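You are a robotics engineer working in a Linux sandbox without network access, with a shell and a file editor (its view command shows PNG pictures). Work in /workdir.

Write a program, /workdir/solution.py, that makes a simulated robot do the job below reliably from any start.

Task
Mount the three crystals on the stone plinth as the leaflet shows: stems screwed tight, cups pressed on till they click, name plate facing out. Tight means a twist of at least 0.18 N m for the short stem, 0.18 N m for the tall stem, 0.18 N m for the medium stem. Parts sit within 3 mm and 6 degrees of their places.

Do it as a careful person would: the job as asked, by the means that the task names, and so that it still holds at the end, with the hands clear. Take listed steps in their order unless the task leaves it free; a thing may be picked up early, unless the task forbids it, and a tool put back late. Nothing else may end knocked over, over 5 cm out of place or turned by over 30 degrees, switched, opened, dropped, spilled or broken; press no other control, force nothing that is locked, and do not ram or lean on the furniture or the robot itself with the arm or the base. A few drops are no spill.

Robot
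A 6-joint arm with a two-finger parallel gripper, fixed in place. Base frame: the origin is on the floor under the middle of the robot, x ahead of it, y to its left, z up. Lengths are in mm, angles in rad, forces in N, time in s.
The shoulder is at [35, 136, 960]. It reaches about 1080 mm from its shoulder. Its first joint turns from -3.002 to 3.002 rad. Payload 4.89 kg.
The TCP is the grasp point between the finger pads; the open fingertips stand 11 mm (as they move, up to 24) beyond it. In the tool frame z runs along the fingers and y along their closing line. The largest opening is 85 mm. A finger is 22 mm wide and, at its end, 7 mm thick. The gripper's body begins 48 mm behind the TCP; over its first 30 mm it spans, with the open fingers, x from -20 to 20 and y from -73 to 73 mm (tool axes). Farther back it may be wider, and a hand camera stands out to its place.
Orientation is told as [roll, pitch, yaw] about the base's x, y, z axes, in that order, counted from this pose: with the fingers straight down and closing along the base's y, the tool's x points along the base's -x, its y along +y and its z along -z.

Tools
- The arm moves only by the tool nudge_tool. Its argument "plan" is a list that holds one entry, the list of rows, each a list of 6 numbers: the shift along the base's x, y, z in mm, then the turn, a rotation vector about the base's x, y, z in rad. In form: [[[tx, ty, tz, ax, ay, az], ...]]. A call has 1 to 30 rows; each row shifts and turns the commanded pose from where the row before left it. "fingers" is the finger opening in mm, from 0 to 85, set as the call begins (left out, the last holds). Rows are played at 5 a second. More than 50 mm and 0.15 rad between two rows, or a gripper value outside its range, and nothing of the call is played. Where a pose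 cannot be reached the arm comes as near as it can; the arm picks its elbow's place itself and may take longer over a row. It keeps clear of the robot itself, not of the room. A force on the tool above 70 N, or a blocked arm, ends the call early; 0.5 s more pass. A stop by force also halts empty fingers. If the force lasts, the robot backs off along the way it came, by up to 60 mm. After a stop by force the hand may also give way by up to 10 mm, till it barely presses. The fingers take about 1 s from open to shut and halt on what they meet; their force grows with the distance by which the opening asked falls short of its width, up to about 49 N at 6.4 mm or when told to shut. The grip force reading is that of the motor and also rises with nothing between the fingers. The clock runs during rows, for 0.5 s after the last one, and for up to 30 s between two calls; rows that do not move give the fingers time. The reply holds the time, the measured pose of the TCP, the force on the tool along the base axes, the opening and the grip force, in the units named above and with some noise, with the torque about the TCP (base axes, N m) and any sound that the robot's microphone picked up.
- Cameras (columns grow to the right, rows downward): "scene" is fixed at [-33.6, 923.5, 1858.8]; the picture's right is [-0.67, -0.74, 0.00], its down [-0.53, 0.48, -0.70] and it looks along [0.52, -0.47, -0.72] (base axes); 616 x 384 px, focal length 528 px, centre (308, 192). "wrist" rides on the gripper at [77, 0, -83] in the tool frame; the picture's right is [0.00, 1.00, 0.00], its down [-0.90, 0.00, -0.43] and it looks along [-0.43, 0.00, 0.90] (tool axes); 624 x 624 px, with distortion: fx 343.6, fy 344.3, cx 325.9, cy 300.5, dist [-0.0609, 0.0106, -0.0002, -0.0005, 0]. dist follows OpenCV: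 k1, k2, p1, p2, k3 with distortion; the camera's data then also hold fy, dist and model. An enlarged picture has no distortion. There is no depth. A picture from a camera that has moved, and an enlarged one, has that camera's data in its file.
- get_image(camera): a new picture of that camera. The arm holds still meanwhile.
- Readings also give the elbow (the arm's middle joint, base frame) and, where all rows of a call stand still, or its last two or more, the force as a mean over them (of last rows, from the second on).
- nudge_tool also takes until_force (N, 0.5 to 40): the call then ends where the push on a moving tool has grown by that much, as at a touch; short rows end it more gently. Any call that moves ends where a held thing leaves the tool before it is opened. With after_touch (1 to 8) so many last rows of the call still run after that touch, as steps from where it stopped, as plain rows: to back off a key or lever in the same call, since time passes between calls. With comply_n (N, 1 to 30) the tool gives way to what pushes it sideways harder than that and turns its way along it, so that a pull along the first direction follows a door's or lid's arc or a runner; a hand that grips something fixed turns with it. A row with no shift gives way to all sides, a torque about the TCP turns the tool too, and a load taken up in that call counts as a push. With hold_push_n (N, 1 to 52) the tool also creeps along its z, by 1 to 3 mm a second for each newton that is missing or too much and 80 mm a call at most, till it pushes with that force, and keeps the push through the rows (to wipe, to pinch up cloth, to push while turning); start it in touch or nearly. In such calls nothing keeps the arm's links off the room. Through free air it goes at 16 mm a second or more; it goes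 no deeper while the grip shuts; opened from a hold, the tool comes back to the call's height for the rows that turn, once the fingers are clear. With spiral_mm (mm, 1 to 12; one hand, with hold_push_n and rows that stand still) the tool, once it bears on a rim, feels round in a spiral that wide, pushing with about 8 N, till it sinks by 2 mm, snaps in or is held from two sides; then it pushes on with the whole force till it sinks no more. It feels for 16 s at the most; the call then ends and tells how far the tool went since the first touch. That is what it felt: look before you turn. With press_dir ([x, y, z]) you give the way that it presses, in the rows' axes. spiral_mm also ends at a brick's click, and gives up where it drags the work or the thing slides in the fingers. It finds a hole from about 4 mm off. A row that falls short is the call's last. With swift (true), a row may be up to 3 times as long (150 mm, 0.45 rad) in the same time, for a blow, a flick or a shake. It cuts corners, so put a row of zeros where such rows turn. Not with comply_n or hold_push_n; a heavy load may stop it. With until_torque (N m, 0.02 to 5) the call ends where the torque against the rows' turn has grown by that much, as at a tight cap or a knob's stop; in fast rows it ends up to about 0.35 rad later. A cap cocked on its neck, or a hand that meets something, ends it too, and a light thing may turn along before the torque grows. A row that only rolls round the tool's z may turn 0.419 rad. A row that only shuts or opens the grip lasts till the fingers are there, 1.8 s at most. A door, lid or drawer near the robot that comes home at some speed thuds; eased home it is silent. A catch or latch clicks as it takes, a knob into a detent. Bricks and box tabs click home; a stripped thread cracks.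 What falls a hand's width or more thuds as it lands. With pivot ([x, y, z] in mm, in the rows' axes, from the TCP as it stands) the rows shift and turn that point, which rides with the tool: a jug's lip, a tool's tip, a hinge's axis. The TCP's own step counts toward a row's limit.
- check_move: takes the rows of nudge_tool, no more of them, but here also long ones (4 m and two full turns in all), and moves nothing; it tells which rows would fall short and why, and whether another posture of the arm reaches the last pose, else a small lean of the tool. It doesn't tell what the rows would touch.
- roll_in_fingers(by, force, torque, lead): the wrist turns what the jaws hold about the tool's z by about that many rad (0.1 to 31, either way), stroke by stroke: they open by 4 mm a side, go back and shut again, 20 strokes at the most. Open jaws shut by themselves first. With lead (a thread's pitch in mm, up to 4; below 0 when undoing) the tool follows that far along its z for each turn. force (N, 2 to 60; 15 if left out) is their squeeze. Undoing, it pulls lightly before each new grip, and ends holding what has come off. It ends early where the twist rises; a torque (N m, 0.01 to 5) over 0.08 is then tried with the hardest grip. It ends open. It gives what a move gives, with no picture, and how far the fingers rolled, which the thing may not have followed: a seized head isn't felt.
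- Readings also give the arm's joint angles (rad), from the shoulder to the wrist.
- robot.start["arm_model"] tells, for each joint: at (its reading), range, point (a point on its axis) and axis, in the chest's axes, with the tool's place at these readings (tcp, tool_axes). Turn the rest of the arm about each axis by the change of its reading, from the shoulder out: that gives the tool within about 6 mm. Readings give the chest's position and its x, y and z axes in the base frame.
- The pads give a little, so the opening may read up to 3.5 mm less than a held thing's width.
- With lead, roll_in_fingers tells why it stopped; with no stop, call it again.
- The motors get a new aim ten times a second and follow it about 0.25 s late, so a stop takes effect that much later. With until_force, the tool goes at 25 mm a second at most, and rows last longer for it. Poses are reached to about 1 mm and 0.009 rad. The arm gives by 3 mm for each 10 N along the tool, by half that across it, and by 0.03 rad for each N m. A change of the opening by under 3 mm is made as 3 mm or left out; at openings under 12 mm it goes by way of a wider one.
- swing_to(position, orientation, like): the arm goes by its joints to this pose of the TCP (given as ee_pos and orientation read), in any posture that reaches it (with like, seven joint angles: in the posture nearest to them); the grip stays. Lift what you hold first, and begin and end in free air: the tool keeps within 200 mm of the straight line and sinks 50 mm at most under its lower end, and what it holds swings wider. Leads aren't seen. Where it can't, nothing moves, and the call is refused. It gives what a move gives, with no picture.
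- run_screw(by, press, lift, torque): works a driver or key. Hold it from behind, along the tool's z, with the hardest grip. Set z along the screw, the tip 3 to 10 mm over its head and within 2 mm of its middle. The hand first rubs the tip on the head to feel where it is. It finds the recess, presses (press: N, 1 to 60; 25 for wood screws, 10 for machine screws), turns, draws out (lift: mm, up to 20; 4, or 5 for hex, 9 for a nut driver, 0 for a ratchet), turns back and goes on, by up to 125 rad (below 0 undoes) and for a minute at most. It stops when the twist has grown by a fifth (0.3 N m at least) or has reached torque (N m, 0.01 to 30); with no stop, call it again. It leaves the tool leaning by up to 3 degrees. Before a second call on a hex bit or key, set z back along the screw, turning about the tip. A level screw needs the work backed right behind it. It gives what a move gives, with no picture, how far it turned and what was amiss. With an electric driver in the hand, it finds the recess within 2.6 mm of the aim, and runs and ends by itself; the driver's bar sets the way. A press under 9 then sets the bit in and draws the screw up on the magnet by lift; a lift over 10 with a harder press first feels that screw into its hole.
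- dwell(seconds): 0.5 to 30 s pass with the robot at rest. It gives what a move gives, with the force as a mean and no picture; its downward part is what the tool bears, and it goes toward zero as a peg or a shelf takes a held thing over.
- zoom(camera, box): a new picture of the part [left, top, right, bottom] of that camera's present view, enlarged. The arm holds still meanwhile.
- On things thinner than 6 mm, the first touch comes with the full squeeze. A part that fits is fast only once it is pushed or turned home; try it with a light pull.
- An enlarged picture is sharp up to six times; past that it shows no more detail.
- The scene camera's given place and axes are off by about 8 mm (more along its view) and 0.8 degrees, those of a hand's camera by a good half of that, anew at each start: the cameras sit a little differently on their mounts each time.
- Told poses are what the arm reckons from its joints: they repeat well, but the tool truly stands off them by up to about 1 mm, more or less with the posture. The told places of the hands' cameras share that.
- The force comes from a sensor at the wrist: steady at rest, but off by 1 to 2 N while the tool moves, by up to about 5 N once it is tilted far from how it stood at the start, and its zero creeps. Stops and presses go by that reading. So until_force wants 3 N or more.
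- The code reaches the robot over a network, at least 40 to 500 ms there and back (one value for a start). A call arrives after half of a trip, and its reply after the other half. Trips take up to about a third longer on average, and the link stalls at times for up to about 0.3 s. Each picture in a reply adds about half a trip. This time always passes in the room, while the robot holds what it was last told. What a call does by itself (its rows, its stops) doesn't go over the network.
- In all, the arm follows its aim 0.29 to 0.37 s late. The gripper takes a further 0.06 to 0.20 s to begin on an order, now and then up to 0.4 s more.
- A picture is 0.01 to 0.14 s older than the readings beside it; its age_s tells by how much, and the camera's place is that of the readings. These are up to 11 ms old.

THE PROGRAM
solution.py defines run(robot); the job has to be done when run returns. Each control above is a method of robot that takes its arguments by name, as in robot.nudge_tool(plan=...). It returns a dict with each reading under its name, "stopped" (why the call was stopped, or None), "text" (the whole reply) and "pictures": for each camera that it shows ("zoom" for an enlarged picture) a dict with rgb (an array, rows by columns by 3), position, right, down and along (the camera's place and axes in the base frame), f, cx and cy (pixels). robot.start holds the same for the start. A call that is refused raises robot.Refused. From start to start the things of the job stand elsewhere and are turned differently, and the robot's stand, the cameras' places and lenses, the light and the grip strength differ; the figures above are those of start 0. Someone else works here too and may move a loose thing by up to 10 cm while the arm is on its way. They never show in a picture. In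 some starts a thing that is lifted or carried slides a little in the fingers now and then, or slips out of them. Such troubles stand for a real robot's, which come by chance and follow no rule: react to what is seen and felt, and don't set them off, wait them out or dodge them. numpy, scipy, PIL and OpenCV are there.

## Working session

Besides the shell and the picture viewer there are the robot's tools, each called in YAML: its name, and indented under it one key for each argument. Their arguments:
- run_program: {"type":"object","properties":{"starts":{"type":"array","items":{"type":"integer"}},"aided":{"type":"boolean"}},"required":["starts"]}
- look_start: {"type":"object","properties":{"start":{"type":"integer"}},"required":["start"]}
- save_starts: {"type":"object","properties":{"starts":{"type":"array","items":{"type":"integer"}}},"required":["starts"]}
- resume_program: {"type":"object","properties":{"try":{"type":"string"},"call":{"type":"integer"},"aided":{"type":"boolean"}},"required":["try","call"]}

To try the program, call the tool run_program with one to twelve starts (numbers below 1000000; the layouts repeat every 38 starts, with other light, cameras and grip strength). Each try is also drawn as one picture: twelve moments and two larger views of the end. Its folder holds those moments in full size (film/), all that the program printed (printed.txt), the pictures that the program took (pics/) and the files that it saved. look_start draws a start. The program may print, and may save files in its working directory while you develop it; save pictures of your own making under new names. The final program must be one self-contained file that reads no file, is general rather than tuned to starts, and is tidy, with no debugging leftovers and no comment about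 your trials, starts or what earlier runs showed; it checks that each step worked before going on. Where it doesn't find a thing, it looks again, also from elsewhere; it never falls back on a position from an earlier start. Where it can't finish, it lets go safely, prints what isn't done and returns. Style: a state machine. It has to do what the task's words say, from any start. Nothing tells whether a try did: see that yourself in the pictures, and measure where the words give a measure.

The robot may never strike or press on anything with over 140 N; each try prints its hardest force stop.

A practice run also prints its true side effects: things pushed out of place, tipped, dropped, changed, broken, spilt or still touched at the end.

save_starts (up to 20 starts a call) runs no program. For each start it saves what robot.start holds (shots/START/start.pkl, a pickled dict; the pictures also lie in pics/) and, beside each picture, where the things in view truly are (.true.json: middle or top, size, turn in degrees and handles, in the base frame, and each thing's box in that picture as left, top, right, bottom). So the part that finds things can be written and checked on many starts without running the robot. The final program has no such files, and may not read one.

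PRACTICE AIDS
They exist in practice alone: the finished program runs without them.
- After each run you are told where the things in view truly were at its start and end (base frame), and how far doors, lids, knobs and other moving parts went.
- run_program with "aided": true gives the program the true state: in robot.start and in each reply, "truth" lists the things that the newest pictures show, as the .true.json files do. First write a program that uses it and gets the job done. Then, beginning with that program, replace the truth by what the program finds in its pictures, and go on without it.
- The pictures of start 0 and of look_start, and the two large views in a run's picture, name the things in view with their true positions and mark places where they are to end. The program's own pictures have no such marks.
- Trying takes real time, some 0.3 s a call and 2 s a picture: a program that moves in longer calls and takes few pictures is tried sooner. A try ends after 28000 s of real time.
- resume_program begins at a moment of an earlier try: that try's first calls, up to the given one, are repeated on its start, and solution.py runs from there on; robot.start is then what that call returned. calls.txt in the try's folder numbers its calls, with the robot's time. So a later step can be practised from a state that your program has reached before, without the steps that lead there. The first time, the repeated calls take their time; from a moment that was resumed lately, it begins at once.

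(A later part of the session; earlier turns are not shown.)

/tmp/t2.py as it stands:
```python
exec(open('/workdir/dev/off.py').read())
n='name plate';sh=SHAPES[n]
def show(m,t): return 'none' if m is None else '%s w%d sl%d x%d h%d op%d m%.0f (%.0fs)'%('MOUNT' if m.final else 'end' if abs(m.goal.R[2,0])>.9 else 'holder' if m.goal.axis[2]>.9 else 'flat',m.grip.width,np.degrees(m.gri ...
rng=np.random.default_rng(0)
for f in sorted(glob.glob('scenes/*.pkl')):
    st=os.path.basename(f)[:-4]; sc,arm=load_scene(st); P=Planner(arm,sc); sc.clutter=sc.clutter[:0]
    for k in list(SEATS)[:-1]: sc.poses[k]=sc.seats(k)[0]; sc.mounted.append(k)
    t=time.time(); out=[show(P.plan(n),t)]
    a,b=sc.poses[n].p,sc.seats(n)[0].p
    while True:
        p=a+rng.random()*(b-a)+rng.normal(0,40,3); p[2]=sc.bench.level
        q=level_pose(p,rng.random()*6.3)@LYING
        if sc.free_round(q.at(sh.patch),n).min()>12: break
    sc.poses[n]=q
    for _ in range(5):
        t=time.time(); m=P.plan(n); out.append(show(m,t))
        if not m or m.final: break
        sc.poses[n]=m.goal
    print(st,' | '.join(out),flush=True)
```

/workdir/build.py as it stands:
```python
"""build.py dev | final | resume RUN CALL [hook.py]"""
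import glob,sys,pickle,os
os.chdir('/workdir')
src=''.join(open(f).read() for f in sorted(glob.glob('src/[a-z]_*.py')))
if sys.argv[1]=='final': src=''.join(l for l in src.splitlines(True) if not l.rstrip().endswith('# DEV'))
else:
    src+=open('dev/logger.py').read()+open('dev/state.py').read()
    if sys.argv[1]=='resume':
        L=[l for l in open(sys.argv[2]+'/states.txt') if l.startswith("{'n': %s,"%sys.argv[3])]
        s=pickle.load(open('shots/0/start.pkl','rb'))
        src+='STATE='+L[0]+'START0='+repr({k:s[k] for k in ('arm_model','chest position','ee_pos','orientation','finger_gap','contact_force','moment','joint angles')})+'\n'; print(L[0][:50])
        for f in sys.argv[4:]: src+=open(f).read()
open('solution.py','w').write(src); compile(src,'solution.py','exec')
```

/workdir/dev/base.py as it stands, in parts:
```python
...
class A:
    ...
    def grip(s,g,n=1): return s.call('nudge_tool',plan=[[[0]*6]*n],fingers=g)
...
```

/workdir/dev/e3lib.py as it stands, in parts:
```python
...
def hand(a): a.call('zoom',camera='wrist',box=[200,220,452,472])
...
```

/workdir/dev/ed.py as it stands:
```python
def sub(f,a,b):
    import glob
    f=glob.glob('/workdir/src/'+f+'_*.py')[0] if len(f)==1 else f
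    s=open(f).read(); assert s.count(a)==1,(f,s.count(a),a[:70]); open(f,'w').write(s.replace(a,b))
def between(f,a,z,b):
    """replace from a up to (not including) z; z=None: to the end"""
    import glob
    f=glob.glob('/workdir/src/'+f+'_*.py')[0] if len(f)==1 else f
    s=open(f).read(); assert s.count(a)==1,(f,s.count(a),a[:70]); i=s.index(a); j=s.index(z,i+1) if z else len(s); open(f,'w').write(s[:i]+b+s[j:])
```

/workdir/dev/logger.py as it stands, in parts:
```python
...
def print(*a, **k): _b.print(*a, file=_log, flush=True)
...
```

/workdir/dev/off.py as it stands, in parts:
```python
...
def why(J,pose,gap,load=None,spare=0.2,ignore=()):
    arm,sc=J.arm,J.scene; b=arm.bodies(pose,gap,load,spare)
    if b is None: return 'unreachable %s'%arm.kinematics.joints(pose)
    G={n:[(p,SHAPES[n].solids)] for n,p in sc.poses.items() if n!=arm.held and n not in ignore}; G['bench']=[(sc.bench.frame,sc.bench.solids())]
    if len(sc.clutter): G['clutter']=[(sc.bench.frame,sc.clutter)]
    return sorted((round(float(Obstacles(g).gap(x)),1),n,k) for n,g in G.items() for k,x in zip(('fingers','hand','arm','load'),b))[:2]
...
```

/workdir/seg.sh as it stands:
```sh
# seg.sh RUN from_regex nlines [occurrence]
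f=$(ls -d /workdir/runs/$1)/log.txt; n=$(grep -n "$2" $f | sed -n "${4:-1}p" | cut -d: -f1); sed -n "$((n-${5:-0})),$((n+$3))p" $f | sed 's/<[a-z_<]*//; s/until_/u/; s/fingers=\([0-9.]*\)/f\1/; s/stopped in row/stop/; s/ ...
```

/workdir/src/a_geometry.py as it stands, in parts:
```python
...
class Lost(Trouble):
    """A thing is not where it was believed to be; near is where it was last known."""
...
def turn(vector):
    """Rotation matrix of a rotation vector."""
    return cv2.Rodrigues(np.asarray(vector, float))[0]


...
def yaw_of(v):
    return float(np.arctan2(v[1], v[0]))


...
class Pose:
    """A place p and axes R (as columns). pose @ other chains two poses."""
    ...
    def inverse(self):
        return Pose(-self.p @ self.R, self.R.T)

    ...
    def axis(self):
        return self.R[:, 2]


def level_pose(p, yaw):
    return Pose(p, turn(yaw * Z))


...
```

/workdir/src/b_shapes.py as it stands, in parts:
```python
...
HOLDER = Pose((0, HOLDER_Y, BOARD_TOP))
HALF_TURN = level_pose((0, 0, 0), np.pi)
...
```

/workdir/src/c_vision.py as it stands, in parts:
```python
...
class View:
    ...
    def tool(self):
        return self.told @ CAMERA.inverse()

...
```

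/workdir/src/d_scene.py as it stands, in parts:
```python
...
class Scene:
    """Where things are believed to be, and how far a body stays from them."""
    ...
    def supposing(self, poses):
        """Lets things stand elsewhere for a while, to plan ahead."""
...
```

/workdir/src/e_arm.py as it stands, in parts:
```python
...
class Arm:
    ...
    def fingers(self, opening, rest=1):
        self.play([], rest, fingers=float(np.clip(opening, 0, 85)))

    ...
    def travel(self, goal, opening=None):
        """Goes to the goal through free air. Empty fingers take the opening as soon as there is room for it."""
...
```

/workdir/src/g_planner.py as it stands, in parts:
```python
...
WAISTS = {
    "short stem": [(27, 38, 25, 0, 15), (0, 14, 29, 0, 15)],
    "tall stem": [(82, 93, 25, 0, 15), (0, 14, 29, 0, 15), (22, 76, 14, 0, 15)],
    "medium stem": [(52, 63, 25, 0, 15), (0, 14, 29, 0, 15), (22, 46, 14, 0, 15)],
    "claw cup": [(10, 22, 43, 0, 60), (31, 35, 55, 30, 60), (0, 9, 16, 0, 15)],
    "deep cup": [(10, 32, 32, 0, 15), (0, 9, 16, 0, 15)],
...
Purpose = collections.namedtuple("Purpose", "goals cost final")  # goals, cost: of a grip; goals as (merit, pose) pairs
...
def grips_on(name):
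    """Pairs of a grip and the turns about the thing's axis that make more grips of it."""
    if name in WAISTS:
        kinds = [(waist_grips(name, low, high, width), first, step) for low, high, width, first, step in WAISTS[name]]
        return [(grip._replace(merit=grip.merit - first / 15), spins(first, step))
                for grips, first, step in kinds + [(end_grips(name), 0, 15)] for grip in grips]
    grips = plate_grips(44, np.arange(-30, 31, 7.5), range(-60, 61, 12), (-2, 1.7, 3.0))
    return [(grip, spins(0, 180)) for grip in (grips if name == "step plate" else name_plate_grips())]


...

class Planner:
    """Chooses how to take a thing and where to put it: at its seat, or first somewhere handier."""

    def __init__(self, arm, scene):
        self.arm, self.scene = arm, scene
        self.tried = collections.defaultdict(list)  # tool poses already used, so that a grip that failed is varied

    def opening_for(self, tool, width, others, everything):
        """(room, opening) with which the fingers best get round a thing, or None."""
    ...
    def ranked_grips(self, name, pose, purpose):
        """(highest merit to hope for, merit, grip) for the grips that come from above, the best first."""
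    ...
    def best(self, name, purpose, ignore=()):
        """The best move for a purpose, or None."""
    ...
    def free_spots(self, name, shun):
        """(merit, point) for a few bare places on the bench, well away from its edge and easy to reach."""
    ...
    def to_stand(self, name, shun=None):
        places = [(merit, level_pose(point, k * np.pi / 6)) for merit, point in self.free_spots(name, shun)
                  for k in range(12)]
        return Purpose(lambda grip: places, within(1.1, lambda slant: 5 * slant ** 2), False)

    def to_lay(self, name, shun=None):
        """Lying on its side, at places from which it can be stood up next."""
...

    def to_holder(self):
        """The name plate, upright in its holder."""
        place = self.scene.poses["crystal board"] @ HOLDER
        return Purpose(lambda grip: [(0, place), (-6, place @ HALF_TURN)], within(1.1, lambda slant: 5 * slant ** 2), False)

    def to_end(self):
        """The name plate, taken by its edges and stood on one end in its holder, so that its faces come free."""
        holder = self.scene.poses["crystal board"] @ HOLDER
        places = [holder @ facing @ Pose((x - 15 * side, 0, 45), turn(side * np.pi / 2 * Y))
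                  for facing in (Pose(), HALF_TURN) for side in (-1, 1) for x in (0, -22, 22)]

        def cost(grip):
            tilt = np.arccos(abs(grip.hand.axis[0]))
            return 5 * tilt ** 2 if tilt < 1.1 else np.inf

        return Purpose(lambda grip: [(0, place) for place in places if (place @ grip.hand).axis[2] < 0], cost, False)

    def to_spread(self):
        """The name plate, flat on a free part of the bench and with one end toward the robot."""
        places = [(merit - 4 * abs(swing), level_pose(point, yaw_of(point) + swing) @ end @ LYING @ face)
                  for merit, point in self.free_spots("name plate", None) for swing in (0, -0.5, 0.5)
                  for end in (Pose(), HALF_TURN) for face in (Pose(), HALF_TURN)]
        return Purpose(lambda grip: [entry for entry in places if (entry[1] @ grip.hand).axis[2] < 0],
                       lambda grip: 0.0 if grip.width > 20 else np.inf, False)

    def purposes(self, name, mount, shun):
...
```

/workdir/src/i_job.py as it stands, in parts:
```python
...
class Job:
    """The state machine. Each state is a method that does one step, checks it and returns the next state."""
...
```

```bash
cd /workdir && export OMP_NUM_THREADS=1 OPENBLAS_NUM_THREADS=1; python - <<'EOF'
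s=open('/tmp/t2.py').read()
i=s.index("    t=time.time(); out=")
open('/tmp/t3.py','w').write(s[:i]+'''    if st not in ('0','12','20'): continue
    class J: pass
    J.arm,J.scene=arm,sc
    holder=sc.poses['crystal board']@HOLDER; out=[]; print(st,holder.p,yaw_of(holder.R[:,1]),arm.kinematics.limits.T)
    for side in (-1,1):
        sc.poses[n]=q=holder@Pose((-15*side,0,45),turn(side*np.pi/2*Y)); seen=set()
        for _,_,g in P.ranked_grips(n,q,P.to_holder()):
            key=(round(np.degrees(g.slant)),round(g.hand.R[2,0],1))
            if g.width>3 or key in seen or key[0] not in (30,45,60): continue
            seen.add(key); w=lambda p:(lambda r:r if isinstance(r,str) else r[0])(why(J,p@g.hand,10,ignore=(n,),spare=0.8))
            print(side,key,'pick',w(q),'put',w(holder),w(holder@HALF_TURN))
''')
EOF
timeout 500 python /tmp/t3.py | sed "s/np.float64//; s/'//g"
```

```text
0 [812.12  29.44 749.49] 0.01428656053921136 [[-2.97 -1.66  0.03 -1.15 -2.97 -3.05]
 [ 2.97  1.95  2.86  4.76  2.97  3.05]]
-1 (30, (-0.5)) pick (-56.7, selenite tower, hand) put (-23.4, bench, arm) (-13.7, medium stem, hand)
-1 (30, (0.5)) pick (-56.7, selenite tower, hand) put (-23.4, bench, arm) (3.2, crystal board, fingers)
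-1 (45, (-0.7)) pick (-33.1, selenite tower, hand) put (-48.5, bench, arm) (-47.0, selenite tower, hand)
-1 (45, (0.7)) pick (-33.1, selenite tower, hand) put (-48.5, bench, arm) (-47.0, selenite tower, hand)
-1 (60, (-0.9)) pick (7.7, selenite tower, hand) put (-89.0, bench, arm) (-50.2, wide cup, hand)
-1 (60, (0.9)) pick (-25.4, wide cup, hand) put (-89.0, bench, arm) (-50.2, wide cup, hand)
1 (30, (-0.5)) pick (-90.7, bench, arm) put (-13.7, medium stem, hand) (-23.4, bench, arm)
1 (30, (0.5)) pick (-90.7, bench, arm) put (3.2, crystal board, fingers) (-23.4, bench, arm)
1 (45, (-0.7)) pick (-50.8, bench, arm) put (-47.0, selenite tower, hand) (-48.5, bench, arm)
1 (45, (0.7)) pick (-50.8, bench, arm) put (-47.0, selenite tower, hand) (-48.5, bench, arm)
1 (60, (-0.9)) pick (-22.1, bench, arm) put (-50.2, wide cup, hand) (-89.0, bench, arm)
1 (60, (0.9)) pick (-22.1, bench, arm) put (-50.2, wide cup, hand) (-89.0, bench, arm)
12 [715.36 -74.97 749.61] 0.0005503345246612713 [[-2.97 -1.66  0.03 -1.15 -2.97 -3.05]
 [ 2.97  1.95  2.86  4.76  2.97  3.05]]
-1 (30, (-0.5)) pick (-40.1, amethyst point, arm) put (3.2, crystal board, fingers) (3.2, crystal board, fingers)
-1 (30, (0.5)) pick (-40.1, amethyst point, arm) put (3.2, crystal board, fingers) (3.2, crystal board, fingers)
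-1 (45, (-0.7)) pick (-11.6, selenite tower, hand) put (-29.5, bench, arm) (-21.2, selenite tower, hand)
-1 (45, (0.7)) pick (-11.6, selenite tower, hand) put (-29.5, bench, arm) (-21.2, selenite tower, hand)
-1 (60, (-0.9)) pick (22.3, selenite tower, hand) put (-74.1, bench, arm) (-42.7, deep cup, arm)
-1 (60, (0.9)) pick (-4.0, wide cup, hand) put (-74.1, bench, arm) (-42.7, deep cup, arm)
1 (30, (-0.5)) pick (-75.8, bench, arm) put (3.2, crystal board, fingers) (3.2, crystal board, fingers)
1 (30, (0.5)) pick (-75.8, bench, arm) put (3.2, crystal board, fingers) (3.2, crystal board, fingers)
1 (45, (-0.7)) pick (-31.8, bench, arm) put (-21.2, selenite tower, hand) (-29.5, bench, arm)
1 (45, (0.7)) pick (-31.8, bench, arm) put (-21.2, selenite tower, hand) (-29.5, bench, arm)
1 (60, (-0.9)) pick (15.5, bench, arm) put (-42.7, deep cup, arm) (-74.1, bench, arm)
1 (60, (0.9)) pick (15.5, bench, arm) put (-42.7, deep cup, arm) (-74.1, bench, arm)
20 [764.95 -25.44 749.91] -0.0013191667254402464 [[-2.97 -1.66  0.03 -1.15 -2.97 -3.05]
 [ 2.97  1.95  2.86  4.76  2.97  3.05]]
-1 (30, (-0.5)) pick (-48.7, amethyst point, hand) put (3.2, crystal board, fingers) (-0.2, medium stem, hand)
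-1 (30, (0.5)) pick (-48.7, amethyst point, hand) put (3.2, crystal board, fingers) (3.2, crystal board, fingers)
-1 (45, (-0.7)) pick (-19.2, selenite tower, hand) put (-34.8, bench, arm) (-33.2, amethyst point, hand)
-1 (45, (0.7)) pick (-19.2, selenite tower, hand) put (-34.8, bench, arm) (-33.2, amethyst point, hand)
-1 (60, (-0.9)) pick (11.1, selenite tower, hand) put (-77.1, bench, arm) (-53.6, deep cup, hand)
-1 (60, (0.9)) pick (-11.6, wide cup, hand) put (-77.1, bench, arm) (-53.6, deep cup, hand)
1 (30, (-0.5)) pick (-78.8, bench, arm) put (-0.2, medium stem, hand) (3.2, crystal board, fingers)
1 (30, (0.5)) pick (-78.8, bench, arm) put (3.2, crystal board, fingers) (3.2, crystal board, fingers)
1 (45, (-0.7)) pick (-37.1, bench, arm) put (-33.2, amethyst point, hand) (-34.8, bench, arm)
1 (45, (0.7)) pick (-37.1, bench, arm) put (-33.2, amethyst point, hand) (-34.8, bench, arm)
1 (60, (-0.9)) pick (9.1, bench, arm) put (-53.6, deep cup, hand) (-77.1, bench, arm)
1 (60, (0.9)) pick (9.1, bench, arm) put (-53.6, deep cup, hand) (-77.1, bench, arm)
```

```bash
cd /workdir && cat > /tmp/e.py <<'EOF'
exec(open('/workdir/dev/ed.py').read())
between('g','    def to_holder(self):','    def to_spread','''    def to_end(self):
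        """The name plate, stood on one end in its holder so that its faces come free; best where it can be righted next."""
        name, holder, places = "name plate", self.scene.poses["crystal board"] @ HOLDER, []
        for facing, side, x in itertools.product((Pose(), HALF_TURN), (-1, 1), (15, 40)):
            place = holder @ facing @ Pose((-x * side, 0, 45), turn(side * np.pi / 2 * Y))
            with self.scene.supposing({name: place}):
                places.append((0 if self.best(name, self.to_stand(name)) else -15, place))

        def cost(grip):
            tilt = np.arccos(abs(grip.hand.axis[0]))
            return 5 * tilt ** 2 if tilt < 1.1 else np.inf

        return Purpose(lambda grip: from_above(places, grip), cost, False)

''')
sub('g','''        return Purpose(lambda grip: [entry for entry in places if (entry[1] @ grip.hand).axis[2] < 0],
                       lambda grip: 0.0 if grip.width > 20 else np.inf, False)
''','''        return Purpose(lambda grip: from_above(places, grip), lambda grip: 0.0 if grip.width > 20 else np.inf, False)
''')
sub('g','''class Planner:''','''def from_above(places, grip):
    return [(merit, place) for merit, place in places if (place @ grip.hand).axis[2] < 0]


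class Planner:''')
sub('g','''        if name in WAISTS:
            yield self.to_stand(name, shun)
            yield self.to_lay(name, shun)
        elif name == "name plate" and "crystal board" in self.scene.poses:
            yield self.to_holder()
''','''        if name != "step plate":
            yield self.to_stand(name, shun)
        if name in WAISTS:
            yield self.to_lay(name, shun)
        elif name == "name plate" and "crystal board" in self.scene.poses:
''')
EOF
python /tmp/e.py && python build.py dev && export OMP_NUM_THREADS=1 OPENBLAS_NUM_THREADS=1 && sed -i "s/'holder' if/'stand' if/" /tmp/t2.py && timeout 550 python /tmp/t2.py | cut -d'|' -f2-
```

```text
 none
 flat w30 sl0 x0 h15 op46 m18 (8s) | end w30 sl37 x0 h15 op46 m-7 (8s) | end w3 sl90 x28 h15 op19 m5 (6s) | stand w3 sl45 x1 h18 op19 m12 (0s) | MOUNT w3 sl3 x-30 h13 op19 m3 (3s)
 end w30 sl29 x0 h15 op46 m9 (8s) | stand w3 sl59 x1 h20 op19 m10 (0s) | MOUNT w3 sl7 x24 h13 op19 m5 (3s)
 end w30 sl29 x0 h15 op46 m11 (23s) | stand w3 sl45 x-34 h18 op19 m7 (3s) | MOUNT w3 sl7 x-24 h13 op19 m5 (3s)
 flat w30 sl0 x0 h15 op46 m19 (11s) | end w30 sl29 x0 h15 op46 m9 (13s) | stand w3 sl45 x-1 h18 op19 m12 (0s) | MOUNT w3 sl7 x-24 h13 op19 m7 (3s)
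 end w30 sl29 x0 h15 op46 m10 (11s) | stand w3 sl59 x1 h20 op19 m10 (0s) | MOUNT w3 sl7 x24 h13 op19 m5 (3s)
 end w30 sl29 x-11 h14 op46 m9 (21s) | stand w3 sl52 x-34 h19 op19 m6 (3s) | MOUNT w3 sl7 x24 h13 op19 m5 (2s)
 none
 flat w30 sl0 x0 h15 op46 m18 (11s) | end w30 sl29 x0 h15 op46 m9 (12s) | stand w3 sl59 x-10 h20 op19 m9 (1s) | MOUNT w3 sl7 x-24 h13 op19 m6 (3s)
 end w30 sl29 x0 h15 op33 m2 (10s) | stand w3 sl52 x-1 h19 op19 m11 (0s) | MOUNT w3 sl7 x24 h13 op19 m5 (3s)
 flat w30 sl0 x0 h15 op46 m18 (12s) | end w30 sl29 x24 h15 op46 m-11 (11s) | end w3 sl90 x28 h15 op19 m14 (10s) | stand w3 sl45 x12 h18 op19 m10 (1s) | stand w3 sl22 x0 h16 op19 m18 (2s)
 none
 flat w30 sl0 x0 h15 op46 m18 (13s) | end w30 sl29 x0 h15 op46 m9 (13s) | stand w3 sl45 x-1 h18 op19 m11 (0s) | MOUNT w3 sl7 x24 h13 op19 m5 (3s)
```

```bash
cd /workdir && python - <<'EOF'
exec(open('/workdir/dev/ed.py').read())
sub('build.py','''    if sys.argv[1]=='resume':''','''    if sys.argv[1]=='dev':
        for f in sys.argv[2:]: src+=open(f).read()
    if sys.argv[1]=='resume':''')
EOF
cat > dev/h_drop.py <<'EOF'
# dev test: only some parts; each listed part is let fall once from low over a free spot
_ST=int(_os.getcwd().split('start')[-1])
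_ONLY=['step plate','name plate']; _DROP=set(_ONLY)
Scene.due=property(lambda s:next((n for n in _ONLY if n not in s.mounted),None))
Planner.shut_in_later=lambda s,n:False
def review(s): return s.withdraw
Job.review=review
_carry=Job.carry
def carry(s):
    if s.name not in _DROP: return _carry(s)
    _DROP.discard(s.name); arm=s.arm; name=s.name
    pts=s.planner.free_spots('name plate',None); pt=pts[_ST%len(pts)][1]
    g=level_pose(pt+25*Z,yaw_of(s.scene.poses[name].R[:,0])+0.3*(_ST%3-1))@Pose(R=turn((0.3 if name=='name plate' else 0.05)*(-1)**_ST*X))
    arm.travel(g@arm.in_hand.inverse()); arm.held=None; arm.fingers(70); del s.scene.poses[name]
    raise Lost('TEST DROP',arm.tool.p)
Job.carry=carry
EOF
python build.py dev dev/h_drop.py
```

```text
(no output)
```

run_program:
  starts: [1,2,3,4]
  aided: true

```text
start 1: the program ran to its end; ended at 1512 s after 1115 calls; force stops 0; side effects: none; picture: runs/022_start1/film.png
truly, at the start (base frame, mm): stone plinth middle [676.0, -386.0, 764.0], turned 46.0 degrees; step plate middle [582.0, -258.0, 761.0], turned -102.0 degrees; name plate middle [479.0, -532.0, 765.0], turned -130.0 degrees; rose quartz ball middle [467.0, -361.0, 764.0], turned -110.0 degrees; amethyst point middle [748.0, -444.0, 778.0], turned -89.0 degrees; selenite tower middle [558.0, -613.0, 774.0], turned 133.0 degrees; short stem middle [625.0, -95.0, 753.0], turned 19.0 degrees; claw cup middle [848.0, -297.0, 767.0], turned -62.0 degrees; tall stem middle [873.0, -400.0, 754.0], turned 59.0 degrees; deep cup middle [875.0, -32.0, 756.0], turned -98.0 degrees; medium stem middle [962.0, -373.0, 753.0], turned -63.0 degrees; wide cup middle [760.0, -101.0, 750.0], turned 116.0 degrees; crystal board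 middle [422.0, -483.0, 749.0], turned -130.0 degrees; plate rest middle [582.0, -258.0, 749.0], turned -102.0 degrees
truly, at the end (base frame, mm): stone plinth middle [676.0, -386.0, 764.0], turned 46.0 degrees; step plate middle [665.0, -376.0, 776.0], turned -134.0 degrees; name plate middle [481.0, -516.0, 797.0], turned 15.0 degrees; rose quartz ball middle [467.0, -361.0, 764.0], turned -110.0 degrees; amethyst point middle [748.0, -444.0, 778.0], turned -89.0 degrees; selenite tower middle [558.0, -613.0, 774.0], turned 133.0 degrees; short stem middle [625.0, -95.0, 753.0], turned 19.0 degrees; claw cup middle [848.0, -297.0, 767.0], turned -62.0 degrees; tall stem middle [873.0, -400.0, 754.0], turned 59.0 degrees; deep cup middle [875.0, -32.0, 756.0], turned -98.0 degrees; medium stem middle [962.0, -373.0, 753.0], turned -63.0 degrees; wide cup middle [760.0, -101.0, 750.0], turned 116.0 degrees; crystal board middle [422.0, -483.0, 749.0], turned -130.0 degrees; plate rest middle [582.0, -258.0, 749.0], turned -102.0 degrees

start 2: the program ran to its end; ended at 1229 s after 691 calls; force stops 0; side effects: none; picture: runs/022_start2/film.png
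truly, at the start (base frame, mm): stone plinth middle [719.0, -49.0, 764.0], turned -104.0 degrees; step plate middle [554.0, -17.0, 761.0], turned -78.0 degrees; name plate middle [811.0, -343.0, 765.0], turned -84.0 degrees; rose quartz ball middle [553.0, -275.0, 764.0], turned 80.0 degrees; amethyst point middle [760.0, -232.0, 778.0], turned -55.0 degrees; selenite tower middle [742.0, -400.0, 784.0], turned -161.0 degrees; short stem middle [545.0, 266.0, 753.0], turned 130.0 degrees; claw cup middle [878.0, -154.0, 757.0], turned -30.0 degrees; tall stem middle [659.0, 274.0, 759.0], turned 175.0 degrees; deep cup middle [930.0, 56.0, 756.0], turned -19.0 degrees; medium stem middle [755.0, 188.0, 763.0], turned -117.0 degrees; wide cup middle [848.0, 306.0, 750.0], turned 161.0 degrees; plate rest middle [554.0, -17.0, 749.0], turned -78.0 degrees
truly, at the end (base frame, mm): stone plinth middle [719.0, -49.0, 764.0], turned -104.0 degrees; step plate middle [871.0, 51.0, 742.0], turned -76.0 degrees; name plate middle [811.0, -343.0, 765.0], turned -84.0 degrees; rose quartz ball middle [553.0, -275.0, 764.0], turned 80.0 degrees; amethyst point middle [760.0, -232.0, 778.0], turned -55.0 degrees; selenite tower middle [742.0, -400.0, 784.0], turned -161.0 degrees; short stem middle [545.0, 266.0, 753.0], turned 130.0 degrees; claw cup middle [878.0, -154.0, 757.0], turned -30.0 degrees; tall stem middle [658.0, 274.0, 760.0], turned 176.0 degrees; deep cup middle [947.0, 0.0, 756.0], turned 133.0 degrees; medium stem middle [755.0, 188.0, 763.0], turned -117.0 degrees; wide cup middle [848.0, 306.0, 750.0], turned 161.0 degrees; plate rest middle [554.0, -17.0, 749.0], turned -78.0 degrees

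start 3: the program ran to its end; ended at 415 s after 214 calls; force stops 0; side effects: none; picture: runs/022_start3/film.png
truly, at the start (base frame, mm): stone plinth middle [729.0, 224.0, 764.0], turned 86.0 degrees; step plate middle [601.0, 236.0, 761.0], turned -86.0 degrees; name plate middle [712.0, -56.0, 765.0], turned -95.0 degrees; rose quartz ball middle [883.0, -110.0, 764.0], turned 45.0 degrees; amethyst point middle [553.0, 12.0, 788.0], turned 13.0 degrees; selenite tower middle [533.0, 83.0, 774.0], turned -85.0 degrees; short stem middle [507.0, 225.0, 753.0], turned -104.0 degrees; claw cup middle [681.0, 549.0, 767.0], turned 82.0 degrees; tall stem middle [792.0, 589.0, 758.0], turned 85.0 degrees; deep cup middle [682.0, 445.0, 766.0], turned -49.0 degrees; medium stem middle [863.0, 463.0, 753.0], turned -39.0 degrees; wide cup middle [540.0, 549.0, 750.0], turned 36.0 degrees; crystal board middle [637.0, -50.0, 749.0], turned -95.0 degrees; plate rest middle [601.0, 236.0, 749.0], turned -86.0 degrees
truly, at the end (base frame, mm): stone plinth middle [729.0, 224.0, 764.0], turned 86.0 degrees; step plate middle [715.0, 226.0, 776.0], turned -94.0 degrees; name plate middle [766.0, 222.0, 789.0], turned 86.0 degrees; rose quartz ball middle [883.0, -110.0, 764.0], turned 45.0 degrees; amethyst point middle [553.0, 12.0, 788.0], turned 13.0 degrees; selenite tower middle [533.0, 83.0, 774.0], turned -85.0 degrees; short stem middle [507.0, 225.0, 753.0], turned -104.0 degrees; claw cup middle [681.0, 549.0, 767.0], turned 82.0 degrees; tall stem middle [792.0, 589.0, 758.0], turned 85.0 degrees; deep cup middle [682.0, 445.0, 766.0], turned -49.0 degrees; medium stem middle [863.0, 463.0, 753.0], turned -39.0 degrees; wide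 cup middle [540.0, 549.0, 750.0], turned 36.0 degrees; crystal board middle [637.0, -50.0, 749.0], turned -95.0 degrees; plate rest middle [601.0, 236.0, 749.0], turned -86.0 degrees

start 4: the program ran to its end; ended at 2586 s after 1183 calls; force stops 0; side effects: none; picture: runs/022_start4/film.png
truly, at the start (base frame, mm): stone plinth middle [818.0, -204.0, 764.0], turned -90.0 degrees; step plate middle [674.0, -152.0, 761.0], turned -88.0 degrees; name plate middle [865.0, -425.0, 765.0], turned -90.0 degrees; rose quartz ball middle [632.0, -451.0, 764.0], turned -59.0 degrees; amethyst point middle [921.0, -537.0, 778.0], turned 163.0 degrees; selenite tower middle [967.0, -229.0, 774.0], turned -143.0 degrees; short stem middle [868.0, 212.0, 753.0], turned 29.0 degrees; claw cup middle [647.0, 29.0, 757.0], turned 78.0 degrees; tall stem middle [945.0, -96.0, 753.0], turned -49.0 degrees; deep cup middle [604.0, -148.0, 756.0], turned 119.0 degrees; medium stem middle [821.0, 113.0, 763.0], turned 107.0 degrees; wide cup middle [973.0, 74.0, 750.0], turned -84.0 degrees
truly, at the end (base frame, mm): stone plinth middle [818.0, -204.0, 764.0], turned -90.0 degrees; step plate middle [832.0, -204.0, 776.0], turned -90.0 degrees; name plate middle [714.0, 231.0, 741.0], turned -77.0 degrees; rose quartz ball middle [632.0, -451.0, 764.0], turned -59.0 degrees; amethyst point middle [921.0, -537.0, 778.0], turned 163.0 degrees; selenite tower middle [967.0, -229.0, 774.0], turned -143.0 degrees; short stem middle [868.0, 212.0, 753.0], turned 30.0 degrees; claw cup middle [647.0, 29.0, 757.0], turned 78.0 degrees; tall stem middle [945.0, -96.0, 753.0], turned -49.0 degrees; deep cup middle [604.0, -148.0, 756.0], turned 119.0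 degrees; medium stem middle [835.0, 110.0, 763.0], turned 107.0 degrees; wide cup middle [973.0, 74.0, 750.0], turned -84.0 degrees
```

```bash
cd /workdir; for s in 1 2 3 4; do echo "--- $s"; grep -E '^(Setback|MOVE|Mounted|INSPECT|Not done|The cry)' runs/022_start$s/log.txt | cut -c1-125 | head -24; done
```

```text
--- 1
INSPECT step plate 0.81 [0.  0.  0.4] err[0.2,1.1,1.1] tilt 0/0 yaw+179.8
MOVE step plate True w 44 slant 0 open 60 merit 15.3 [ 667. -375.  774.] 1.0
Setback: the fingers did not close on the step plate.
INSPECT step plate 0.29 [-4.8  2.9 13.6] err[-13.6,6.1,14.6] tilt 0/0 yaw+179.7
Setback: the step plate is not where it was.
INSPECT step plate 0.83 [ 0.  -0.1  0. ] err[0.5,0.5,0.7] tilt 0/0 yaw+179.8
MOVE step plate True w 44 slant 0 open 60 merit 14.6 [ 667. -375.  774.] 1.0
Setback: the fingers did not close on the step plate.
INSPECT step plate 0.29 [-10.1   0.3   6.2] err[-40.7,8.6,12.8] tilt 22/25 yaw+179.6
Setback: the step plate is not where it was.
INSPECT step plate 0.22 [-6.6 -3.8  6.3] err[-301.5,-78.4,13.0] tilt 0/25 yaw+151.0
Setback: the step plate is not where it was.
INSPECT step plate 0.76 [-2.1 -0.5 -6.5] err[0.7,0.8,-0.1] tilt 26/25 yaw+179.5
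MOVE step plate True w 44 slant 7 open 47.6 merit 5.1 [ 667. -375.  774.] 1.0
Setback: TEST DROP.
INSPECT step plate 0.52 [ -6.2  -1.  -12.2] err[2.4,371.2,1.1] tilt 30/3 yaw+151.0
Setback: there is no way to take the step plate.
INSPECT step plate 0.24 [ 3.3  2.4 10. ] err[-152.0,210.4,23.2] tilt 31/3 yaw+151.0
Setback: the step plate is not where it was.
INSPECT step plate 0.43 [ -6.7  -0.8 -14.5] err[20.0,389.6,-1.1] tilt 25/3 yaw+151.1
Setback: the step plate is not where it was.
INSPECT step plate 0.84 [0.6 0.2 0.3] err[1.3,0.4,0.3] tilt 3/3 yaw+179.7
MOVE step plate True w 44 slant 7 open 60 merit 12.3 [ 667. -375.  774.] 1.0
INSPECT step plate 0.78 [-0.4  0.2  0.4] err[1.1,1.5,1.0] tilt 0/0 yaw-179.8
--- 2
INSPECT step plate 0.79 [ 0.3 -0.5  0.2] err[1.0,-0.5,-0.3] tilt 0/0 yaw-179.9
MOVE step plate True w 44 slant 0 open 60 merit 15.4 [733. -52. 773.] 1.0
Setback: the fingers did not close on the step plate.
INSPECT step plate 0.25 [ 7.3  2.5 -5.3] err[27.3,6.3,-5.9] tilt 24/0 yaw+179.0
Setback: the step plate is not where it was.
INSPECT step plate 0.81 [-0.1 -0.2  0.5] err[0.1,0.3,-0.1] tilt 0/0 yaw-179.7
MOVE step plate True w 44 slant 0 open 60 merit 5.8 [733. -52. 773.] 1.0
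Setback: TEST DROP.
INSPECT step plate 0.81 [ 0.6 -0.9 -0.6] err[0.4,0.0,-0.2] tilt 9/9 yaw+179.9
MOVE step plate True w 44 slant 0 open 60 merit 15.3 [733. -52. 773.] 1.0
Setback: the fingers did not close on the step plate.
INSPECT step plate 0.11 [ 2.7  0.4 -1.2] err[15.1,9.4,-0.4] tilt 9/9 yaw+179.8
Setback: the step plate is not where it was.
INSPECT step plate 0.8 [ 1.  -1.2 -1.2] err[0.1,0.3,0.2] tilt 9/9 yaw+179.9
MOVE step plate True w 44 slant 0 open 60 merit 15.3 [733. -52. 773.] 1.0
Setback: the fingers did not close on the step plate.
INSPECT step plate 0.11 [-9.5 -3.1  8.6] err[6.9,8.7,25.8] tilt 18/0 yaw-172.3
Setback: the step plate is not where it was.
INSPECT step plate 0.22 [-1.6 -0.8  3.1] err[-375.9,-224.3,21.6] tilt 0/0 yaw+160.0
Setback: the step plate is not where it was.
INSPECT step plate 0.3 [-2.7  7.4 -8.2] err[-375.5,55.0,9.7] tilt 38/0 yaw+159.9
Setback: the step plate is not where it was.
INSPECT step plate 0.21 [-3.4 -5.9 11. ] err[-378.5,-218.3,29.4] tilt 16/0 yaw+160.0
Setback: the step plate is not where it was.
--- 3
INSPECT step plate 0.74 [ 0.  -0.2  0.1] err[0.0,0.0,0.0] tilt 0/0 yaw-179.8
MOVE step plate True w 44 slant 0 open 60 merit 15.4 [715. 226. 773.] 1.0
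Setback: TEST DROP.
INSPECT step plate 0.69 [  2.4  -1.5 -13.7] err[-0.4,-0.1,-0.7] tilt 3/3 yaw-179.9
MOVE step plate True w 44 slant 7 open 60 merit 12.1 [715. 226. 773.] 1.0
INSPECT step plate 0.76 [-0.3  0.6  0.2] err[-0.1,0.3,0.1] tilt 0/0 yaw-179.8
Mounted: step plate.
INSPECT name plate 0.88 [ 0.2 -0.3 -0.5] err[-0.2,0.2,-1.0] tilt 0/0 yaw+0.5
MOVE name plate True w 3 slant 0 open 19 merit 18.6 [765. 222. 773.] 1.0
Setback: the arm was held up on its way (stopped in row 13: the arm was blocked (forearm on something outside); the commanded
Setback: the name plate did not go in.
INSPECT name plate 0.62 [0.3 0.3 1.3] err[0.3,0.2,0.2] tilt 0/0 yaw+0.0
INSPECT plinth 0.81 [-0.  -0.   0.4] err[0.2,0.7,0.3] tilt 0/0 yaw+0.2
MOVE name plate True w 3 slant 0 open 19 merit 19.7 [765. 222. 774.] 1.0
INSPECT name plate 0.77 [ 0.5 -0.4 -0.3] err[-0.4,-0.0,-0.5] tilt 0/0 yaw+0.3
Mounted: name plate.
Not done: short stem, tall stem, medium stem, claw cup, deep cup, wide cup, rose quartz ball, amethyst point, selenite tower.
--- 4
INSPECT step plate 0.79 [0.1 0.1 0.5] err[0.1,-0.3,0.2] tilt 0/0 yaw-179.6
MOVE step plate True w 44 slant 0 open 60 merit 15.8 [ 831. -204.  773.] 1.0
Setback: the fingers did not close on the step plate.
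INSPECT step plate 0.79 [-0.5 -0.2 -0.4] err[-0.4,-0.5,-0.2] tilt 0/0 yaw+179.7
MOVE step plate True w 44 slant 0 open 60 merit 14.4 [ 831. -204.  773.] 1.0
Setback: TEST DROP.
INSPECT step plate 0.81 [ 1.2 -0.7 -8.9] err[-0.7,0.1,-0.2] tilt 5/5 yaw+179.9
MOVE step plate True w 44 slant 0 open 60 merit 15.2 [ 831. -204.  773.] 1.0
Setback: the step plate left the fingers.
INSPECT step plate 0.79 [ 0.5 -0.3 -5.5] err[0.2,0.3,-0.9] tilt 10/10 yaw-179.9
MOVE step plate True w 44 slant 0 open 60 merit 14.6 [ 831. -204.  773.] 1.0
Setback: the fingers did not close on the step plate.
INSPECT step plate 0.79 [ 3.4 -0.1 -3.1] err[-0.8,0.2,0.0] tilt 5/5 yaw-179.8
MOVE step plate True w 44 slant 0 open 60 merit 14.6 [ 831. -204.  773.] 1.0
Setback: the fingers did not close on the step plate.
INSPECT step plate 0.75 [15.9 -0.7 -0.2] err[0.1,-0.5,-0.1] tilt 5/5 yaw+179.6
MOVE step plate True w 44 slant 0 open 60 merit 15.2 [ 831. -204.  773.] 1.0
Setback: the fingers did not close on the step plate.
INSPECT step plate 0.81 [ 6.9 -2.1  0.4] err[-0.0,0.4,-0.7] tilt 5/4 yaw+179.7
MOVE step plate True w 44 slant 0 open 60 merit 14.7 [ 831. -204.  773.] 1.0
Setback: the step plate left the fingers.
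INSPECT step plate 0.78 [ 0.4 -0.6 -8.6] err[-0.3,-0.4,-0.9] tilt 5/5 yaw-179.6
MOVE step plate True w 44 slant 0 open 60 merit 15.0 [ 831. -204.  773.] 1.0
Setback: the fingers did not close on the step plate.
```

```bash
cd /workdir && ./seg.sh 022_start1 'LAST LOOK' 16; echo; ./seg.sh 022_start3 'forearm on' 3 1 5; grep -n 'forearm on' runs/022_start3/log.txt | head -2 | cut -c1-400; ./seg.sh 022_start3 'did not go in' 0 1 32 | cut -c1-150
```

```text
LAST LOOK step plate 0.5 0.86 err[0.2,1.1,1.1] tilt 0/0 yaw+179.8
#59 take 10 uforce=9.0| [582.0,-257.0,784.7] [-0.004,0.000,-1.780] F[0.0,-0.1,0.4] M[0.02,0.01,0.02] g60.4/0 
#60 fingers 1 f0.0| [581.9,-257.6,788.0] [0.002,0.000,-1.780] F[-0.5,0.2,6.1] M[0.01,0.01,0.00] g0.0/29 
#61 fingers 1 f0.0| [581.9,-257.6,788.0] [0.002,0.000,-1.780] F[-1.0,0.1,8.4] M[0.02,0.03,0.02] g0.0/29 
#62 fingers 1 f60.0| [581.9,-257.5,788.3] [0.000,0.000,-1.778] F[-0.2,0.1,0.2] M[0.00,-0.03,0.00] g59.6/0 
#63 let_go 6 | [581.7,-257.0,829.7] [0.002,0.000,-1.778] F[-0.4,0.0,-0.4] M[0.02,-0.05,-0.01] g59.6/0 
Setback: the fingers did not close on the step plate.
== recover step plate (call 63, cpu 128, real 268)
== locate step plate (call 63, cpu 128, real 268)
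#64 travel 10 f85.0| [585.5,-354.3,912.0] [0.119,0.349,-1.319] F[0.2,0.1,-0.6] M[0.02,0.00,0.00] g85.2/0 
#65 pic34 look_round
#66 travel 9 | [481.2,-270.3,908.8] [0.633,-0.262,-1.454] F[1.8,-1.7,1.1] M[0.17,0.27,0.13] g85.2/0 
#67 pic35 look_round
#68 travel 15 | [679.3,-220.0,907.3] [-0.560,0.071,-0.717] F[0.1,1.5,1.0] M[-0.13,0.00,0.07] g85.2/0 
#69 pic36 look_round
INSPECT step plate 0.29 [-4.8  2.9 13.6] err[-13.6,6.1,14.6] tilt 0/0 yaw+179.7
Setback: the step plate is not where it was.

#143 fingers 1 f0.0| [712.0,-55.6,789.6] [0.002,0.000,-1.651] F[0.3,-0.7,-0.0] M[0.11,0.08,0.01] g2.9/34 
#144 pic72 picture_hold
HOLD name plate stay 0.68 0.2 slid 0.8 9.6 held: err[0.0,0.2,-1.0] tilt 0/0 yaw+0.4 seen: err[0.0,0.1,-0.9] tilt 0/0 yaw+0.4
#145 lift 5 uforce=16.0| [712.0,-55.7,813.0] [0.002,0.000,-1.651] F[0.1,-0.1,-1.3] M[0.02,0.02,-0.01] g2.9/34 
== carry name plate (call 145, cpu 106, real 380)
#146 travel 13 | [620.0,-194.0,804.2] [-0.302,-0.003,-1.929] F[0.6,-0.8,-1.4] M[0.13,0.11,-0.01] g2.9/34 the forearm leant on something, up to 25 N; stops so far: 1; stop 13: the arm was blo
Setback: the arm was held up on its way (stop 13: the arm was blocked (forearm on something outside); the commanded pose is now the measured one).
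== recover name plate (call 146, cpu 107, real 387)
#147 back_off 6 uforce=20.0| [619.8,-194.1,829.0] [-0.302,-0.002,-1.929] F[0.8,-0.3,-1.6] M[0.06,0.13,0.01] g2.9/34 stops so far: 1
232:#146 t291 travel<carry 13 | [620.0,-194.0,804.2] [-0.302,-0.003,-1.929] F[0.6,-0.8,-1.4] M[0.13,0.11,-0.01] g2.9/34 the forearm leant on something, up to 25 N; stops so far: 1; stopped in row 13: the arm was blocked (forearm on something outside)
233:Setback: the arm was held up on its way (stopped in row 13: the arm was blocked (forearm on something outside); the commanded pose is now the measured one).
#149 travel 30 | [717.6,128.2,843.2] [0.031,0.038,0.888] F[0.3,-0.5,-0.9] M[0.06,0.05,-0.01] g2.9/34 stops so far: 1
#150 travel 9 | [765.0,222.5,846.1] [0.002,-0.004,1.506] F[0.1,-0.4,-0.9] M[0.07,0.00,0.00] g2.9/34 stops so far: 1
#151 pic74 picture_hold
HOLD name plate stay 0.84 0.2 slid 0.85 0.7 held: err[-0.0,-0.2,-1.5] tilt 0/0 yaw+0.3 seen: err[-0.0,-0.0,-1.2] tilt 0/0 yaw+0.3
== insert name plate (call 151, cpu 107, real 402)
#152 pic75 plinth_in_place
PLINTH 0.81 0.1 err[0.2,0.7,-0.0] tilt 0/0 yaw+0.2
#153 hover 5 | [765.2,222.3,827.8] [0.002,-0.004,1.506] F[0.0,-0.2,-0.8] M[0.04,0.00,0.02] g2.9/34 stops so far: 1
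#154 lower 14 uforce=4.0| [765.5,222.0,820.5] [0.002,-0.002,1.506] F[0.0,-1.1,-1.4] M[-0.01,0.00,0.01] g2.9/34 stops so far: 1; stop 8: touch
LOWERED name plate 6.4
#155 hover 3 | [763.8,222.6,828.6] [0.002,-0.004,1.506] F[0.0,-0.5,-0.5] M[0.10,-0.01,0.01] g2.9/33 stops so far: 1
#156 settle 2 | [763.9,222.6,828.5] [0.002,-0.004,1.506] F[-0.2,-0.5,-1.0] M[0.09,-0.04,0.01] g2.9/34 stops so far: 1
#157 lower 14 uforce=4.0| [764.7,221.9,820.8] [0.000,-0.002,1.505] F[1.6,-0.5,-1.6] M[-0.04,-0.07,-0.02] g2.9/33 stops so far: 1; stop 7: touch
LOWERED name plate 6.7
#158 hover 3 | [765.2,222.0,828.9] [0.000,-0.002,1.505] F[0.3,-0.3,-0.6] M[0.05,0.04,-0.02] g2.9/34 stops so far: 1
#159 settle 2 | [766.1,221.6,828.3] [0.000,-0.002,1.505] F[0.1,-0.3,-1.2] M[0.05,0.00,-0.01] g2.9/34 stops so far: 1
#160 lower 14 uforce=4.0| [765.9,221.8,821.5] [0.002,-0.002,1.503] F[-0.6,-0.5,-0.2] M[0.08,0.07,-0.01] g2.9/34 stops so far: 1; stop 7: touch
LOWERED name plate 7.4
#161 hover 3 | [762.9,222.5,828.1] [-0.005,0.009,1.503] F[0.2,-0.6,-0.5] M[0.10,0.01,-0.02] g2.9/34 stops so far: 1
#162 settle 2 | [763.0,222.4,827.8] [0.002,-0.002,1.503] F[-0.3,-0.5,-0.9] M[0.08,-0.06,-0.01] g2.9/34 stops so far: 1
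#163 lower 14 uforce=4.0| [762.6,222.7,822.3] [0.000,0.000,1.503] F[0.7,0.0,-0.1] M[-0.01,0.04,0.03] g2.9/34 stops so far: 1; stop 7: touch
LOWERED name plate 8.2
#164 hover 3 | [767.7,221.8,827.9] [0.002,-0.002,1.503] F[0.4,-0.3,-1.2] M[0.04,0.06,0.00] g2.9/34 stops so far: 1
#165 lower 14 uforce=4.0| [768.1,222.0,822.3] [0.000,0.000,1.503] F[0.9,-0.3,0.5] M[0.05,0.10,0.01] g2.9/34 stops so far: 1; stop 7: touch
LOWERED name plate 8.2
#166 hover 3 | [760.9,222.1,828.0] [0.002,-0.002,1.503] F[0.6,-0.8,-1.3] M[0.14,0.08,-0.01] g2.9/34 stops so far: 1
#167 settle 2 | [761.0,222.0,828.0] [0.000,-0.002,1.503] F[0.9,-0.7,-1.2] M[0.13,0.12,-0.01] g2.9/33 stops so far: 1
#168 lower 14 uforce=4.0| [761.1,222.2,822.6] [0.000,-0.002,1.503] F[0.4,-0.5,0.0] M[0.06,0.04,0.01] g2.9/34 stops so far: 1; stop 7: touch
LOWERED name plate 8.5
#169 hover 3 | [769.1,221.6,828.0] [0.002,-0.002,1.503] F[0.7,-0.6,-1.0] M[0.08,0.08,0.02] g2.9/34 stops so far: 1
#170 lower 14 uforce=4.0| [769.3,221.7,822.4] [0.000,-0.002,1.503] F[0.2,-0.2,0.2] M[0.04,0.01,0.03] g2.9/34 stops so far: 1; stop 7: touch
LOWERED name plate 8.3
Setback: the name plate did not go in.
```

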